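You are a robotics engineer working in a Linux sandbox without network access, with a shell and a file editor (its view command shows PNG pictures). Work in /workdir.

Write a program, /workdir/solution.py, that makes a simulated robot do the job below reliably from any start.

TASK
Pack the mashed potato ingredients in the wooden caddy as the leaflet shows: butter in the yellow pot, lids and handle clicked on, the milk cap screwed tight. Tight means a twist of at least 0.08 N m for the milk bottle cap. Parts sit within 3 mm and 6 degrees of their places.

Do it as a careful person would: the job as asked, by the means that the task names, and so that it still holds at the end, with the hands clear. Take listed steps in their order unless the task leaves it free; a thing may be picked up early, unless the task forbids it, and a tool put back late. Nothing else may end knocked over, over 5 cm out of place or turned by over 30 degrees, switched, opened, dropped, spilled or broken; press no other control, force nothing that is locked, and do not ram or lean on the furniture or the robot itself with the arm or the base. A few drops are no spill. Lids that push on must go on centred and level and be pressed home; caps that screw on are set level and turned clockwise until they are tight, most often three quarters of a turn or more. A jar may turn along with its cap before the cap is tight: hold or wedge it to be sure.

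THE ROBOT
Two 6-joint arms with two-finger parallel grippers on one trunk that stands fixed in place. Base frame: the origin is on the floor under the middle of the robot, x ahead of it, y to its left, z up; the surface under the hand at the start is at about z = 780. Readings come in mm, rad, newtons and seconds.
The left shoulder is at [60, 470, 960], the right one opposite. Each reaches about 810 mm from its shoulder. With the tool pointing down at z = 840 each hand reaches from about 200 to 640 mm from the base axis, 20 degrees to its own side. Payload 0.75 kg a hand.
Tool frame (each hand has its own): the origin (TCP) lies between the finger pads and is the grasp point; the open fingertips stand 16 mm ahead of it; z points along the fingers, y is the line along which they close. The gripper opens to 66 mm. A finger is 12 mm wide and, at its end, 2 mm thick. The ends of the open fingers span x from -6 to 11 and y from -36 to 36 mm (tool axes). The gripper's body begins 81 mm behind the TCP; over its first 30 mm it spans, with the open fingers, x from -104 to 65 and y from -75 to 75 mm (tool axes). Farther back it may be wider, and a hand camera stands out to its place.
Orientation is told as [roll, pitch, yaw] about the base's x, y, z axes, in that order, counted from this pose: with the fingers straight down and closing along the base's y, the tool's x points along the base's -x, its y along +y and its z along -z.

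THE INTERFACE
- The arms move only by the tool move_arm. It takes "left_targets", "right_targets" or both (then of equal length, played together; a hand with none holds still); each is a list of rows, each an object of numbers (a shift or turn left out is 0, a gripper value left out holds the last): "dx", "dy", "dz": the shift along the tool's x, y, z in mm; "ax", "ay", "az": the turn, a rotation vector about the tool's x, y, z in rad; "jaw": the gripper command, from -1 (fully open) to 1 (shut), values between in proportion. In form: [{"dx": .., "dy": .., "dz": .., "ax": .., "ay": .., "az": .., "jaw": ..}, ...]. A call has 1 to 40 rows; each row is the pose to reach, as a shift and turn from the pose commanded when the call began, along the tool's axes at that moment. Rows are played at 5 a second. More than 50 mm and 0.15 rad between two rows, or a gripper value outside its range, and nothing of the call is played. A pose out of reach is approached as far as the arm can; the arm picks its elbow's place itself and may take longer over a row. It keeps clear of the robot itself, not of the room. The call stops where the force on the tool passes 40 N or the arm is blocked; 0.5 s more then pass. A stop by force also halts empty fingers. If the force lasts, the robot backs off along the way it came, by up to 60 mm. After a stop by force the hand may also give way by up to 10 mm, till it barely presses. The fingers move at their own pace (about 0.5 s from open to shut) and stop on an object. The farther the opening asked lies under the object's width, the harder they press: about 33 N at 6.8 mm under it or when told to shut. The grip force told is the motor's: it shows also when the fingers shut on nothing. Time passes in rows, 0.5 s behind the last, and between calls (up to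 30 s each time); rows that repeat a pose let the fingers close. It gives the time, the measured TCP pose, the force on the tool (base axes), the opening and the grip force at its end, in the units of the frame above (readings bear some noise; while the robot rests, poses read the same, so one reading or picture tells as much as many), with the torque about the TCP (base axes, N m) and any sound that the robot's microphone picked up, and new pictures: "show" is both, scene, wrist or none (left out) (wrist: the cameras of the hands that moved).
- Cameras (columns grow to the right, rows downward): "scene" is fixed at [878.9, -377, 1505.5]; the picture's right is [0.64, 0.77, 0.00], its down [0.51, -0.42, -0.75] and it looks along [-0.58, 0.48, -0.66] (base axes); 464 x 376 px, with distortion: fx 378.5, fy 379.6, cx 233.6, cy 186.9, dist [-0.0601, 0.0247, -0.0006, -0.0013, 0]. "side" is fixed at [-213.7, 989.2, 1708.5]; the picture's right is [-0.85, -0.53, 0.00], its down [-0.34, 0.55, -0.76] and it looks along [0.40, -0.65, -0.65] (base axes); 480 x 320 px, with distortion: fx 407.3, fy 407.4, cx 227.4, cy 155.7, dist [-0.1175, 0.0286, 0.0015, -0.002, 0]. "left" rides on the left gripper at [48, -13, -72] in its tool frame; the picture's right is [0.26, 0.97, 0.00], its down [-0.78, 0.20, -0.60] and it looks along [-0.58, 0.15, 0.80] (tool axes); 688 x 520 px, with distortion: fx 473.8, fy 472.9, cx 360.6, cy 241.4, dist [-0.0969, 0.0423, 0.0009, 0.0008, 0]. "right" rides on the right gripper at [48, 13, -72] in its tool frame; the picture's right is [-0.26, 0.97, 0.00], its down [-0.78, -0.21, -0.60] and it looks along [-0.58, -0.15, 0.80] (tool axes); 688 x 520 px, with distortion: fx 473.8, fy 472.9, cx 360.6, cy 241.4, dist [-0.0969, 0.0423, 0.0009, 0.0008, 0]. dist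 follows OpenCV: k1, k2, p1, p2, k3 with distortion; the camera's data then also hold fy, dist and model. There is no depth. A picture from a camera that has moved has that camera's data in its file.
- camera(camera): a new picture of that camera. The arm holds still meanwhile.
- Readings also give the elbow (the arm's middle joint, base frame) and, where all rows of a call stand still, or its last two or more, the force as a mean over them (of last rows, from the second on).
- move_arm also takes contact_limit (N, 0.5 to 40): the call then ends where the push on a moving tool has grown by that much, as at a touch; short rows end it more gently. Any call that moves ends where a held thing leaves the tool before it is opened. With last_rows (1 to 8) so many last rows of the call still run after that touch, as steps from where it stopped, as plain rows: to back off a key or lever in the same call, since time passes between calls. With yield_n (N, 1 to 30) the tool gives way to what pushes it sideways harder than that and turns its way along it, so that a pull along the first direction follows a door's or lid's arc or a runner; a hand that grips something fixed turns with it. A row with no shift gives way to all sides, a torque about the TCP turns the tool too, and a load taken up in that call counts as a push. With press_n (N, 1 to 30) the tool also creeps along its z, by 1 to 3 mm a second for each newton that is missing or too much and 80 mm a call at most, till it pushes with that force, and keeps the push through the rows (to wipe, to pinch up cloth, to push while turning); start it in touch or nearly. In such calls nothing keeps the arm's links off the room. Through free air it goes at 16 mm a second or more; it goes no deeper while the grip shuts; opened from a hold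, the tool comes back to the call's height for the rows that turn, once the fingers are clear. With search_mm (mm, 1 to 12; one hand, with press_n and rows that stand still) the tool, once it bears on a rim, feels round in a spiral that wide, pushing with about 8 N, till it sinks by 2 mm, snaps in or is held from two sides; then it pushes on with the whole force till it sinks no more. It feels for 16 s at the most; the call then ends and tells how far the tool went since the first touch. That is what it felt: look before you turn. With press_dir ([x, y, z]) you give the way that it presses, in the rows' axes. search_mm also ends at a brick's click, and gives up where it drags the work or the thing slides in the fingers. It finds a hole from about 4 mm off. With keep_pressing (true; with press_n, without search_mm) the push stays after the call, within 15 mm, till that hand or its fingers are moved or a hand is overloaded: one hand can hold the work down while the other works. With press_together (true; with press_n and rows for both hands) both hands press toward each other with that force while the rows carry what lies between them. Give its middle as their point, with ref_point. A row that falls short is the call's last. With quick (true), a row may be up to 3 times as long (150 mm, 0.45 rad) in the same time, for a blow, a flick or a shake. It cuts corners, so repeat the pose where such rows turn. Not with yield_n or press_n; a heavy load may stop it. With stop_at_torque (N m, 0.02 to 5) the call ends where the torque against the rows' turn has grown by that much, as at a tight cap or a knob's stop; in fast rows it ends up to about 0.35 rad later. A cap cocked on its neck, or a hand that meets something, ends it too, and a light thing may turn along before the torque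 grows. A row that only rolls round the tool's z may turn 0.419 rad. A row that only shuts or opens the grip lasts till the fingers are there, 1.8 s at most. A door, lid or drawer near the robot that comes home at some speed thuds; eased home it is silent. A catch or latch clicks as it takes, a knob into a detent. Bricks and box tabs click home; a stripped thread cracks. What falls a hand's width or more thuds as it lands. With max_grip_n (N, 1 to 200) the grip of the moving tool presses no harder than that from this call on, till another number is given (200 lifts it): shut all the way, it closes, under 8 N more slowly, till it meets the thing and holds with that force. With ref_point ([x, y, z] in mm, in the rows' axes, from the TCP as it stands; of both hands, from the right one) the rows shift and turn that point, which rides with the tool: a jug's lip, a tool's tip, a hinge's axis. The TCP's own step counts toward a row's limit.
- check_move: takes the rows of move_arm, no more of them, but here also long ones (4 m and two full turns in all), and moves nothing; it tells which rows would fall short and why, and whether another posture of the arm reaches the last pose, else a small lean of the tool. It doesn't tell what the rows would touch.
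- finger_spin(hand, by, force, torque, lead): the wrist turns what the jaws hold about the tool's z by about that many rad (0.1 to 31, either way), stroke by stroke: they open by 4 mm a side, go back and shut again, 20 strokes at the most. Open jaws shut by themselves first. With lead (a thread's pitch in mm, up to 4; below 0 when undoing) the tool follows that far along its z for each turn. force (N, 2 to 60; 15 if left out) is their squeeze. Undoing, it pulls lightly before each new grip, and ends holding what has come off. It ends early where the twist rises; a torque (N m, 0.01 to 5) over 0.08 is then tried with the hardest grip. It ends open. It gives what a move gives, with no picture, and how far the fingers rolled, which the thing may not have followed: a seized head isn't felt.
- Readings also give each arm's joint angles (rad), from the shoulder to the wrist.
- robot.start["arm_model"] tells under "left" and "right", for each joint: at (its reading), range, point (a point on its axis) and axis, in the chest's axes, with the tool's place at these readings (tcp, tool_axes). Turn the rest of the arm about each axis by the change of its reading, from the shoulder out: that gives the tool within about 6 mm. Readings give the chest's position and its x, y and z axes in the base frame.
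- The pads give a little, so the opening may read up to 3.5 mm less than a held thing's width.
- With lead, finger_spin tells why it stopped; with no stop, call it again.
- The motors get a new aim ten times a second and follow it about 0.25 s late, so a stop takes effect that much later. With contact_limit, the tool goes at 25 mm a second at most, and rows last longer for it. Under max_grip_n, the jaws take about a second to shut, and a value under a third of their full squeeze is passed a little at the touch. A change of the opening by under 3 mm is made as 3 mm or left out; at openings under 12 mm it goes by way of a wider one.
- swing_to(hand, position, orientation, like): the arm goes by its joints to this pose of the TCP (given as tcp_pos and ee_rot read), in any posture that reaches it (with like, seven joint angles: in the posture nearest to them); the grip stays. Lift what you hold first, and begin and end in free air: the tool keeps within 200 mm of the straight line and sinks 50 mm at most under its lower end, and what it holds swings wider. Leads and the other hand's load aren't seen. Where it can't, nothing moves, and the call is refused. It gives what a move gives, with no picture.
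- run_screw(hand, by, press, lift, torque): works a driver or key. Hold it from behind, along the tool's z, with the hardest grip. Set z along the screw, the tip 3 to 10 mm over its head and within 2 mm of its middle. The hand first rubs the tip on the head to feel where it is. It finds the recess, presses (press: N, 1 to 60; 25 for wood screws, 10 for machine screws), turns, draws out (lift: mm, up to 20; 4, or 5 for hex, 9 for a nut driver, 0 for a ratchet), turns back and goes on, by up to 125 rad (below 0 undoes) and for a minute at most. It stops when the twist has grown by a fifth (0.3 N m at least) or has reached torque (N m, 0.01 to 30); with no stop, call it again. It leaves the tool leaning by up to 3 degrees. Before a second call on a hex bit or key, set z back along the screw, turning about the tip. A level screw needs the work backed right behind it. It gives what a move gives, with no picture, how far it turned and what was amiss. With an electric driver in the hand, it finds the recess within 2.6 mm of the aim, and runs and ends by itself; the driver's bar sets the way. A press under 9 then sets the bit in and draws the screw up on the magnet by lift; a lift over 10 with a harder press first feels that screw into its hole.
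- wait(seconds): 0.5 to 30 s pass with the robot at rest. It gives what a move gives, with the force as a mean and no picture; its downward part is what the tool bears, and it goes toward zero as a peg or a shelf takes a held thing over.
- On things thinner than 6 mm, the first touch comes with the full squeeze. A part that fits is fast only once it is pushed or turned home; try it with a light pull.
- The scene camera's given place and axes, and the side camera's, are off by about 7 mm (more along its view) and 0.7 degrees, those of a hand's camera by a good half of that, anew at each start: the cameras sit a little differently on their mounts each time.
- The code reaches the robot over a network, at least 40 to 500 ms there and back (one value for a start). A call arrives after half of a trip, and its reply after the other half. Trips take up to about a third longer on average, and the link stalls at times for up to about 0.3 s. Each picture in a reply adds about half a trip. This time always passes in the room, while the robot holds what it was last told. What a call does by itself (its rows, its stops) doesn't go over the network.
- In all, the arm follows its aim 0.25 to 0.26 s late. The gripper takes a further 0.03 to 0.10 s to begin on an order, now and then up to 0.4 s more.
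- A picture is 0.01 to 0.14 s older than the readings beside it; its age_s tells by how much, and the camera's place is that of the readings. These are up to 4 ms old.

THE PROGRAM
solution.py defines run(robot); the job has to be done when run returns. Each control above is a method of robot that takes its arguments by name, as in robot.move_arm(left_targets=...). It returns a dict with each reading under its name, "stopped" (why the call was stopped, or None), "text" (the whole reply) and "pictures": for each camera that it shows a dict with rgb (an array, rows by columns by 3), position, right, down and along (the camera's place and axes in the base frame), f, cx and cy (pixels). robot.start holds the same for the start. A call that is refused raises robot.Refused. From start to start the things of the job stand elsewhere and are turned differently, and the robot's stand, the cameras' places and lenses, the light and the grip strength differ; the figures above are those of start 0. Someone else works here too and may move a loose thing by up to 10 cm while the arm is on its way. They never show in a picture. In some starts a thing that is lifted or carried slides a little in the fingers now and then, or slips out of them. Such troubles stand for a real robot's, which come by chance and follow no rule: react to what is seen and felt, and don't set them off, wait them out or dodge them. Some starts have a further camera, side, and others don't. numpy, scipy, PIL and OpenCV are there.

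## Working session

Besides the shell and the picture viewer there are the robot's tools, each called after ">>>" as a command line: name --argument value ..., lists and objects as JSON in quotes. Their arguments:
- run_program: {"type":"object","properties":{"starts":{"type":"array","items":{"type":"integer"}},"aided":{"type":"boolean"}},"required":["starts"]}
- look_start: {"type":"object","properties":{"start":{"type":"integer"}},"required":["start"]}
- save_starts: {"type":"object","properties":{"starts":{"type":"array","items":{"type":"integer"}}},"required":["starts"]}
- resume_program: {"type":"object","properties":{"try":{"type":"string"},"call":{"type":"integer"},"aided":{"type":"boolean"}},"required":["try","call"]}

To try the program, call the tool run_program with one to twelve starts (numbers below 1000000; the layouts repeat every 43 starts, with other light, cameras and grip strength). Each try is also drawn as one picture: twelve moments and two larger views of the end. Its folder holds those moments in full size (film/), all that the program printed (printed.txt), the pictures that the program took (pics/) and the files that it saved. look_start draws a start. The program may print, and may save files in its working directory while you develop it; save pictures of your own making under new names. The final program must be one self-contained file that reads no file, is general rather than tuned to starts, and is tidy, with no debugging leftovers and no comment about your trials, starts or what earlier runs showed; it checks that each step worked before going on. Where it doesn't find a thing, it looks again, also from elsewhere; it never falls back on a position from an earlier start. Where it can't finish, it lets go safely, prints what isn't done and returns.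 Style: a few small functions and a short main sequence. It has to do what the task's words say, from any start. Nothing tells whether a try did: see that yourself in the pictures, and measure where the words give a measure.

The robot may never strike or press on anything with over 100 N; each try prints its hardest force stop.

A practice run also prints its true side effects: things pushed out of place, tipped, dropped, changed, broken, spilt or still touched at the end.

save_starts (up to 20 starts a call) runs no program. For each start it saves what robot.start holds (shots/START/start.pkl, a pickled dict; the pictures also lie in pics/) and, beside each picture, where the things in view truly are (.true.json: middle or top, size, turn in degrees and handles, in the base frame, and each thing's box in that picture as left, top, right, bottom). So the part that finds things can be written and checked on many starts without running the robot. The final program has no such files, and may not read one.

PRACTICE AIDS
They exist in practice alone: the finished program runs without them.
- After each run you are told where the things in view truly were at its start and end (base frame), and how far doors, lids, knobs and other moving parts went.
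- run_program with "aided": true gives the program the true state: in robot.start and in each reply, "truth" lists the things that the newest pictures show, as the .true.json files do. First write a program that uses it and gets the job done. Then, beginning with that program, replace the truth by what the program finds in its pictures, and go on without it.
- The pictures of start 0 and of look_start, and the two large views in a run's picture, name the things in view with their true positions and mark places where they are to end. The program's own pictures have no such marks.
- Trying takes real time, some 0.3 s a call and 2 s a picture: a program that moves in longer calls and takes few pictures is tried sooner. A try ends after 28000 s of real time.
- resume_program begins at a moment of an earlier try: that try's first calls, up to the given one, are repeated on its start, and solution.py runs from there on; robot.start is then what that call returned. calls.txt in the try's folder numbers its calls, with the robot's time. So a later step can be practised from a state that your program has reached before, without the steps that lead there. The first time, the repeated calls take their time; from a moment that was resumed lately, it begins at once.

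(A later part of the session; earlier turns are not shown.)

```bash
cd /workdir; ls; wc -l src/*.py; cat build.sh
```

```text
__pycache__
an2.py
an3.py
ba.py
ba009.pkl
bu.py
build.sh
ca.py
cad.py
cad0.pkl
cad1.pkl
ck.py
col.py
cov.py
devlog.py
dv.py
e1.py
e2.py
eng.py
explore.py
fi.py
fing.pkl
fing.py
fing2.py
fr.py
id.py
kerr.pkl
kerr.py
kfit.py
kin0.py
lib.py
loadlog.py
m1.py
m2.py
m3.py
mont.py
off.py
p2.py
pics
pl.py
plot.py
rc.py
rp.py
runs
s1.py
s2.py
shots
solution.py
src
start0
t_a.py
t_b.py
t_c.py
t_h.py
t_id.py
t_k.py
t_survey.py
t_tmp.py
t_trim.py
tr.py
tri.py
v
z1.py
  232 src/a_geom.py
  201 src/b_model.py
  193 src/c_view.py
  208 src/d_arm.py
  181 src/e_find.py
  138 src/f_move.py
   57 src/g_survey.py
   84 src/h_grip.py
  140 src/i_carry.py
  163 src/j_fit.py
  128 src/k_pack.py
 1725 total
#!/bin/bash
cd /workdir
if [ -n "$1" ]; then cat src/*.py devlog.py "$@" > solution.py; else cat src/*.py > solution.py; fi
cat src/*.py > lib.py
python3 -m py_compile solution.py && wc -l solution.py
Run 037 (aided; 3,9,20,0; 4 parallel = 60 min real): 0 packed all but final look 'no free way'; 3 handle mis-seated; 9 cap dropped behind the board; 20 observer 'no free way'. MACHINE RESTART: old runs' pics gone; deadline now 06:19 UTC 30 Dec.
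```

```bash
cd /workdir; cat src/a_geom.py src/b_model.py
```

```text
"""Packs the mash kit into its caddy, in the order of the leaflet.

All places are in the caddy's frame (mm): the origin lies under the caddy's middle on the board's top, x points away
from the robot, y to its left, z up. Each arm learns its own errors from pictures of the caddy and the board.
"""
from collections import namedtuple
from contextlib import suppress
from copy import copy
from functools import cached_property, lru_cache, partial
from itertools import product, takewhile
from operator import itemgetter

import cv2
import numpy as np
from scipy.spatial import ConvexHull
from scipy.spatial.transform import Rotation


# ---------------------------------------------------------------- poses

X, Y, Z = np.eye(3)
first = itemgetter(0)
DOWN = np.diag([-1.0, 1.0, -1.0])


def turn(vector):
    return cv2.Rodrigues(np.asarray(vector, float))[0]


def pose(place=(0, 0, 0), axes=np.eye(3)):
    T = np.eye(4)
    T[:3, :3], T[:3, 3] = axes, place
    return T


def inverse(T):
    return pose(-T[:3, :3].T @ T[:3, 3], T[:3, :3].T)


def apply(T, points):
    return points @ T[:3, :3].T + T[:3, 3]


def from_twist(x):
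    return pose(x[:3], turn(x[3:]))


def to_twist(T):
    return np.concatenate([T[:3, 3], Rotation.from_matrix(T[:3, :3]).as_rotvec()])


def shifted(T, by):
    return pose(T[:3, 3] + by, T[:3, :3])


def between(A, B, share):
    return A @ from_twist(to_twist(inverse(A) @ B) * share)


def strides(A, B, length, angle):
    """How many steps of at most that length and angle lie between two poses."""
    move = to_twist(inverse(A) @ B)
    return max(np.linalg.norm(move[:3]) / length, np.linalg.norm(move[3:]) / angle)


def spins(T, step):
    """The poses that T takes as it turns round its own z in such steps."""
    return T @ np.array([pose(axes=turn(spin * Z)) for spin in np.arange(0, 6.28, step)])


def levelled(T, height):
    """The upright pose nearest to T at that height."""
    return pose([*T[:2, 3], height], turn(np.arctan2(T[1, 0] - T[0, 1], T[0, 0] + T[1, 1]) * Z))


def unit(v):
    return v / (np.linalg.norm(v, axis=-1, keepdims=True) + 1e-12)


def angle_between(a, b):
    return np.arccos(np.clip(unit(a) @ unit(b), -1, 1))


def spread(*deviations):
    return np.diag(np.square(deviations))


def in_outer_frame(T, covariance):
    """A twist's covariance in the frame T, told in the frame that T is given in."""
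    R = T[:3, :3]
    A = np.block([[R, np.cross(T[:3, 3], R.T).T], [np.zeros((3, 3)), R]])
    return A @ covariance @ A.T


def slopes(function, x, steps):
    """The Jacobian of a pose-valued function, as twists in the outer frame."""
    back = inverse(function(x))
    return np.array([to_twist(function(x + d) @ back) / step for d, step in zip(np.diag(steps), steps)]).T


# ---------------------------------------------------------------- shapes

class Solid:
    """A convex body, for hiding and for collisions."""

    def __init__(self, corners):
        self.corners = np.array(corners, float)
        hull = ConvexHull(self.corners)
        self.planes = hull.equations[np.unique(hull.equations.round(4), axis=0, return_index=True)[1]]
        self.facets = self.corners[hull.simplices]

    def moved(self, T):
        solid = copy(self)
        solid.corners, solid.facets, solid.planes = apply(T, self.corners), apply(T, self.facets), self.planes @ inverse(T)
        return solid

    def dots(self, gap):
        """Points on the surface, about that far apart."""
        found = [self.corners]
        for facet in self.facets:
            n = int(np.linalg.norm(facet - np.roll(facet, 1, axis=0), axis=1).max() / gap) + 1
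            found.append(np.array([(i, j, n - i - j) for i in range(n + 1) for j in range(n + 1 - i)]) @ facet / n)
        found = np.vstack(found)
        return found[np.unique(np.round(found / gap), axis=0, return_index=True)[1]]

    def distance(self, points):
        return (points @ self.planes[:, :3].T + self.planes[:, 3]).max(-1)

    def hides(self, eye, points, grown):
        a = self.planes[:, :3] @ eye + self.planes[:, 3] - grown
        b = points @ self.planes[:, :3].T + self.planes[:, 3] - grown
        t = a / (a - b + 1e-12)
        enter = np.where((a > 0) & (b < 0), t, 0).max(1)
        leave = np.where((a < 0) & (b > 0), t, 1).min(1)
        return (enter < leave) & ~((a > 0) & (b > 0)).any(1)


class Shape:
    """Solids, edge samples (point, direction) and the cones whose outlines show as edges."""

    def __init__(self, solids=(), lines=(), cones=()):
        self.solids, self.lines, self.cones = list(solids), list(lines), list(cones)

    def __add__(self, other):
        return Shape(self.solids + other.solids, self.lines + other.lines, self.cones + other.cones)

    def moved(self, T):
        return Shape([solid.moved(T) for solid in self.solids],
                     [np.c_[apply(T, rows[:, :3]), rows[:, 3:] @ T[:3, :3].T] for rows in self.lines],
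                     [(T @ own, *sizes) for own, *sizes in self.cones])

    def edges(self, eye):
        found = list(self.lines)
        for T, r0, z0, r1, z1 in self.cones:
            x, y, z = apply(inverse(T), eye)
            cosine = (r0 + (r1 - r0) / (z1 - z0) * (z - z0)) / max(np.hypot(x, y), 1e-6)
            for side in (1, -1) if abs(cosine) < 1 else ():
                angle = np.arctan2(y, x) + side * np.arccos(cosine)
                out = np.array([np.cos(angle), np.sin(angle), 0])
                found.append(line(apply(T, r0 * out + z0 * Z), apply(T, r1 * out + z1 * Z), 3))
        return np.vstack(found)

    def hides(self, eye, points, grown=-0.4):
        hidden = np.zeros(len(points), bool)
        for solid in self.solids:
            hidden |= solid.hides(eye, points, grown)
        return hidden

    def clearance(self, points, enough):
        """The least distance to the points, or `enough` if it is more."""
        for solid in self.solids:
            near = ((points > solid.corners.min(0) - enough) & (points < solid.corners.max(0) + enough)).all(1)
            enough = solid.distance(points[near]).min(initial=enough)
        return enough

    def dots(self, gap):
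        return np.vstack([solid.dots(gap) for solid in self.solids])


def clearance(points, bodies, enough=15.0):
    """The least distance between points and (shape, pose) pairs, or `enough` if it is more."""
    for shape, T in bodies:
        own = apply(T, np.vstack([solid.corners for solid in shape.solids]))
        near = ((points > own.min(0) - enough) & (points < own.max(0) + enough)).all(1)
        if near.any():
            enough = shape.clearance(apply(inverse(T), points[near]), enough)
    return enough


def line(a, b, gap):
    a, b = np.array(a, float), np.array(b, float)
    n = max(int(np.linalg.norm(b - a) / gap), 1)
    return np.c_[a + np.outer((np.arange(n) + 0.5) / n, b - a), np.tile(unit(b - a), (n, 1))]


def circle(radius, z, n, T=np.eye(4)):
    angle = np.arange(n) * 2 * np.pi / n
    out = np.c_[np.cos(angle), np.sin(angle), np.zeros(n)]
    return np.c_[apply(T, radius * out + z * Z), np.cross(Z, out) @ T[:3, :3].T]


def corners(xs, ys, zs):
    return np.array([[x, y, z] for x in xs for y in ys for z in zs], float)


def frame(xs, ys, z, gap):
    ring = corners(xs, ys, [z])[[0, 1, 3, 2]]
    return [line(a, b, gap) for a, b in zip(ring, np.roll(ring, 1, axis=0))]


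def block(xs, ys, zs):
    return Shape([Solid(corners(xs, ys, zs))])


def box(xs, ys, zs, gap=3):
    uprights = [line(c, [c[0], c[1], zs[1]], gap) for c in corners(xs, ys, zs[:1])]
    return block(xs, ys, zs) + Shape(lines=frame(xs, ys, zs[0], gap) + frame(xs, ys, zs[1], gap) + uprights)


def prism(outline, ys):
    """A solid from an outline of (x, z) pairs."""
    return Shape([Solid([[x, y, z] for x, z in outline for y in ys])])


def turned(profile, rims, T=np.eye(4)):
    """A body of revolution from (radius, height) pairs; rims are the circles that show as edges."""
    shape = Shape(lines=[circle(r, z, int(10 + 1.4 * r), T) for r, z in rims])
    for (r0, z0), (r1, z1) in zip(profile, profile[1:]):
        if z1 > z0:
            ends = np.vstack([circle(r0, z0, 16, T), circle(r1, z1, 16, T)])[:, :3]
            shape += Shape([Solid(ends)], cones=[(T, r0, z0, r1, z1)])
    return shape


# ---------------------------------------------------------------- the kit and the gripper

BOARD_X, BOARD_Y, TABLE = (-115.2, 175.2), (-420, 420), -12
WALL_TOP, FLOOR, SOCKET_Y, POST_X = 32.8, 6, 125.4, 145
DIVIDER_XS, DIVIDER_Y = (142.5, 97.5, 52.5), -280
OPEN, PAD, TIP = 66.0, np.array([3.6, 0, 10]), np.array([3.6, 0, 16])


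def caddy_shape():
    outer, inner = ((-79.2, 79.2), (-116.3, 116.3)), ((-71.3, 71.3), (-108.4, 108.4))
    shape = Shape(lines=frame(*outer, WALL_TOP, 5) + frame(*inner, WALL_TOP, 6) + frame(*outer, 0.4, 7))
    shape.lines += [line(c, c + WALL_TOP * Z, 5) for c in corners(*outer, [0])]
    shape.lines += [circle(15.9, 15, 20, pose([-36.5, y, 0])) for y in (-57, -91.3)]
    shape += block(*outer, (0, FLOOR))
    for side in (1, -1):
        shape += block((side * inner[0][1], side * outer[0][1]), outer[1], (0, WALL_TOP))
        shape += block(outer[0], (side * inner[1][1], side * outer[1][1]), (0, WALL_TOP))
        shape += turned([(9.6, 0), (9.6, 33.2)], [(9.6, 33.2)], pose([0, side * SOCKET_Y, 0]))
    return shape


def board_shape():
    shape = block(BOARD_X, BOARD_Y, (TABLE, -1.9)) + Shape(lines=frame(BOARD_X, BOARD_Y, -1.9, 8))
    for side in (1, -1):
        shape += turned([(10.9, 0), (10.9, 27)], [(10.9, 27), (10.9, 0.3)], pose([POST_X, side * SOCKET_Y, 0]))
    return shape


def room_shape():
    """What else the hands must keep clear of: the tops, the dividers' holders and the things behind the board."""
    shape = block(BOARD_X, BOARD_Y, (TABLE, 0)) + block((-900, 900), (-900, 900), (-200, TABLE))
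    for x, y in product(DIVIDER_XS, (-55, 55)):
        shape += block((x - 10, x + 10), (DIVIDER_Y + y - 8, DIVIDER_Y + y + 8), (0, 13))
    shape += prism([(190, TABLE), (350, 250), (500, 250), (500, TABLE)], (10, 450))
    return shape + block((235, 600), (-430, 10), (TABLE, 150)) + block((205, 600), (-750, -425), (TABLE, 120))


@lru_cache(maxsize=None)
def finger_shape(gap):
    """Both fingers in the tool's frame."""
    blade = [[8.5, 0, 15.9], [-1.2, 0, 15.9], [8.5, 2.2, 15.9], [-1.2, 2.2, 15.9], [-23.4, 6.1, -45],
             [17, 19.4, -25], [17, 4, -25], [-30, 8, -64], [21, 35, -64], [-30, 35, -64]]
    knuckle = [[x, y, z] for y in (4, 24) for x, z in ((16, -33), (22, -40), (25, -50), (24, -80), (-30, -80))]
    shape = Shape()
    for side in (1, -1):
        own = [(np.array(points) + gap / 2 * Y) * [1, side, 1] for points in (blade, knuckle)]
        outline = [line(own[0][a], own[0][b], 2) for a, b in ((1, 4), (2, 5), (0, 1))]
        shape += Shape([Solid(points) for points in own], outline)
    return shape


@lru_cache(maxsize=None)
def finger_dots(gap):
    return finger_shape(gap).dots(6)


PALM = (block((-35, 35), (-80, 80), (-116, -77)) + block((42, 74), (-28, 28), (-96, -61))
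        + prism([(-119, -116), (-106, -88), (-35, -106), (-35, -140), (-66, -148)], (-29, 29))
        + block((-40, 40), (-40, 40), (-225, -116)))
FOREARM = block((-45, 45), (-45, 45), (-330, 0))
PALM_DOTS, FOREARM_DOTS = PALM.dots(13), FOREARM.dots(30)
CADDY, BOARD, ROOM = caddy_shape(), board_shape(), room_shape()
SCENE = CADDY + BOARD
POT_WALL = sum((block((21.6, 25), (-6.7, 6.7), (0, 55.8)).moved(T) for T in spins(np.eye(4), np.pi / 6)), Shape())


class Part:
    """A loose thing. Its frame has the origin in the middle of its foot; pose is None while it is not found."""

    squeeze, seat, spin_steps, depth, opening = 200, None, (np.pi / 12, np.pi / 12), 38, 7
    leans = [(0, np.eye(4))]  # how the closing fingers may turn it, with a cost for each

    def __init__(self, name, kind, shape, side, place, hold):
        self.name, self.kind, self.shape, self.side, self.place = name, kind, shape, side, place
        self.hold, self.width = hold
        self.pose, self.packed, self.missed, self.dots = None, False, [], shape.dots(6)
        self.height = self.dots[:, 2].max()

    @property
    def goal(self):
        return self.seat.pose @ self.place

    @property
    def body(self):
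        return self.shape, self.pose

    def lose(self, place):
        """Notes that the part is no longer at the place where it was last known to be."""
        self.missed.append(place[:3, 3])
        self.pose, self.packed = None, False

    def grips(self):
        """Pairs of a cost and a pose of the tool in the part's frame."""
        return [(0, grip_pose(self.hold * Z, 0, tilt)) for tilt in TILTS]


class Round(Part):
    """A turned part; paint gives colours by stretches of its profile, as (radius, height, radius, height, colour)."""

    def __init__(self, name, kind, colour, side, place, seat=None, squeeze=200):
        profile, rims, paint, hold = ROUND_KINDS[kind]
        self.depth = {"lid": 10, "cap": 12, "top": 8}.get(kind, 38)
        super().__init__(name, kind, turned(profile, rims), side, pose(place), (hold, 2 * profile[0][0]))
        self.profile, self.rims, self.seat, self.squeeze = profile, rims, seat, squeeze
        self.paint = [(*stretch[:4], stretch[4] or colour) for stretch in paint]


class Cube(Round):
    """The butter: sought like a round part, fitted and gripped by its faces."""

    spin_steps, opening = (np.pi / 2, np.pi / 12), 3
    leans = [(3 * abs(spin), pose(axes=turn(spin * Z))) for spin in (0, 0.2, -0.2, 0.4, -0.4)]

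    def __init__(self, name, seat):
        super().__init__(name, "cube", "butter", 1, (0, 0, 16), seat, squeeze=4)
        self.shape, self.width = box((-12.2, 12.2), (-12.2, 12.2), (0.3, 24.7)), 25


class Divider(Part):
    """A slotted plate that runs along its own x; it starts in its holder."""

    spin_steps = np.pi, np.pi
    leans = [(16 * lean, pose(8 * Z, turn(-lean * X)) @ pose(-8 * Z)) for lean in (0, 0.06, 0.11, 0.15, 0.19)]

    def __init__(self, name, half, slots, start_x, place):
        ends = [-half] + [slot + side * 3.25 for slot in slots for side in (-1, 1)] + [half]
        bridge, shape = (0.2, 19) if slots[0] else (19, 37.8), Shape()
        for k, xs in enumerate(zip(ends, ends[1:])):
            shape += box(xs, (-2.5, 2.5), bridge if k % 2 else (0.2, 37.8), 4)
        super().__init__(name, "divider", shape, -1, place, (29, 5))
        self.half, self.slots, self.depth = half, slots, 26 if slots[0] else 38
        self.pose = pose([start_x, DIVIDER_Y, 0], turn(np.pi / 2 * Z))

    def grips(self):
        spots = [x for x in range(-80, 81, 10) if abs(x) < self.half - 15 and min(abs(x - np.array(self.slots))) > 12]
        return [((x / 60) ** 2, grip_pose([x, 0, self.hold], 0, tilt)) for x in spots for tilt in TILTS]


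class Handle(Part):
    """The bow of steel tube; it runs along its own x and starts in its posts."""

    spin_steps = np.pi, np.pi

    def __init__(self):
        bar = pose([0, 0, 140], turn(np.pi / 2 * Y))
        shape = turned([(9.4, -47), (9.4, 47)], [(9.4, -47), (9.4, 47)], bar)
        for side in (1, -1):
            shape += turned([(3.8, 2), (3.8, 118)], [], pose([side * SOCKET_Y, 0, 0]))
            shape += turned(sorted([(3.8, side * 50), (3.8, side * 105)]), [], bar)
            shape += Shape([Solid(corners([side * 103], (-4, 4), (136, 144)).tolist()
                                  + corners([side * 121, side * 129], (-4, 4), (116, 136)).tolist())])
        across = turn(np.pi / 2 * Z)
        super().__init__("handle", "handle", shape, -1, pose([0, 0, 8], across), (140, 19.4))
        self.pose, self.depth, self.half = pose([POST_X, 0, 0], across), 23, SOCKET_Y

    def grips(self):
        return [(0, grip_pose(self.hold * Z, roll, tilt) @ pose(5 * Z)) for tilt in TILTS[::2] for roll in TILTS[::2]]


TILTS = np.radians(np.arange(-70, 71, 5))
ROUND_KINDS = {
    "pot": ([(25, 0), (25, 54), (23.5, 55.8)], [(24.8, 0.5), (25, 28.1), (25, 44.6), (25.1, 54.1), (21.6, 55.8)],
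            [(25, 3, 25, 25, "white"), (25, 31, 25, 42, None), (25, 33, 25, 40, None), (25, 47, 25, 53, "white")], 44),
    "lid": ([(27.9, 0), (27.9, 11.2)], [(27.9, 0), (27.8, 11.2)], [(28, 3, 28, 9, None), (24, 12, 8, 12, None)], 8),
    "cube": ([(14, 0), (14, 25)], [(14, 0), (14, 25)], [(13, 5, 13, 20, None), (9, 25, 3, 25, None)], 22.5),
    "bottle": ([(24.2, 0), (24.2, 60), (21.6, 67.5), (19, 72), (12.8, 76), (12.8, 91)],
               [(24.2, 2.1), (24.2, 32.7), (24.2, 55.4), (12.7, 91)],
               [(24, 6, 24, 28, "white"), (24, 36, 24, 52, None), (23, 62, 16, 74, "white"), (9, 91, 3, 91, "white")], 50),
    "cap": ([(17.4, 0), (17.4, 13.7)], [(17, 0), (17.4, 13.7)], [(17, 3, 17, 11, None), (14, 14, 4, 14, None)], 9),
    "shaker": ([(14, 0), (14, 56.3), (11.6, 56.3), (11.6, 61), (9.8, 63.2)], [(14, 1.1), (14, 56.3), (9.7, 63.2)],
               [(14, 5, 14, 25, None), (14, 30, 14, 52, None), (8, 63, 3, 63, None)], 45),
    "top": ([(14.3, 0), (14.3, 11), (12.2, 13.2)], [(14.3, 0.5), (14.3, 11), (11.8, 13.2)], [(11, 13, 4, 13, None)], 8),
}


def grip_pose(point, roll, tilt):
    """The tool's pose with its pads on a point, closing along y; a tilt above zero lowers the camera's side."""
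    return pose(point, turn(roll * X) @ turn(-tilt * Y) @ DOWN) @ pose(-PAD)


def kit():
    """The caddy, then the parts in the order of the leaflet."""
    caddy = Part("caddy", "caddy", CADDY, 0, None, (0, 0))
    caddy.pose, caddy.packed = np.eye(4), True
    dividers = [Divider("long divider", 108, [-37, 37], DIVIDER_XS[0], pose([0, 0, FLOOR], turn(np.pi / 2 * Z))),
                Divider("left short divider", 71, [0], DIVIDER_XS[2], pose([0, 37, FLOOR])),
                Divider("right short divider", 71, [0], DIVIDER_XS[1], pose([0, -37, FLOOR]))]
    cells = {"yellow": (37, 0), "green": (-37, 0), "blue": (37, 74), "purple": (-37, 74)}
    pots = {colour: Round(colour + " pot", "pot", colour, 1, (*cell, FLOOR)) for colour, cell in cells.items()}
    lids = [Round(colour + " lid", "lid", colour, 1, (0, 0, 48), pot) for colour, pot in pots.items()]
    bottle = Round("milk bottle", "bottle", "red", -1, (37, -74, FLOOR))
    shakers = [Round("salt", "shaker", "white", -1, (-36.7, -57, FLOOR)),
               Round("pepper", "shaker", "dark", -1, (-36.7, -91.2, FLOOR))]
    tops = [Round(shaker.name + " top", "top", "steel", -1, (0, 0, 56.3), shaker) for shaker in shakers]
    parts = [*dividers, *pots.values(), Cube("butter", pots["yellow"]), *lids, bottle,
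             Round("milk cap", "cap", "red", -1, (0, 0, 80), bottle), *shakers, *tops, Handle()]
    for part in parts:
        part.seat = part.seat or caddy
    return [caddy, *parts]
```

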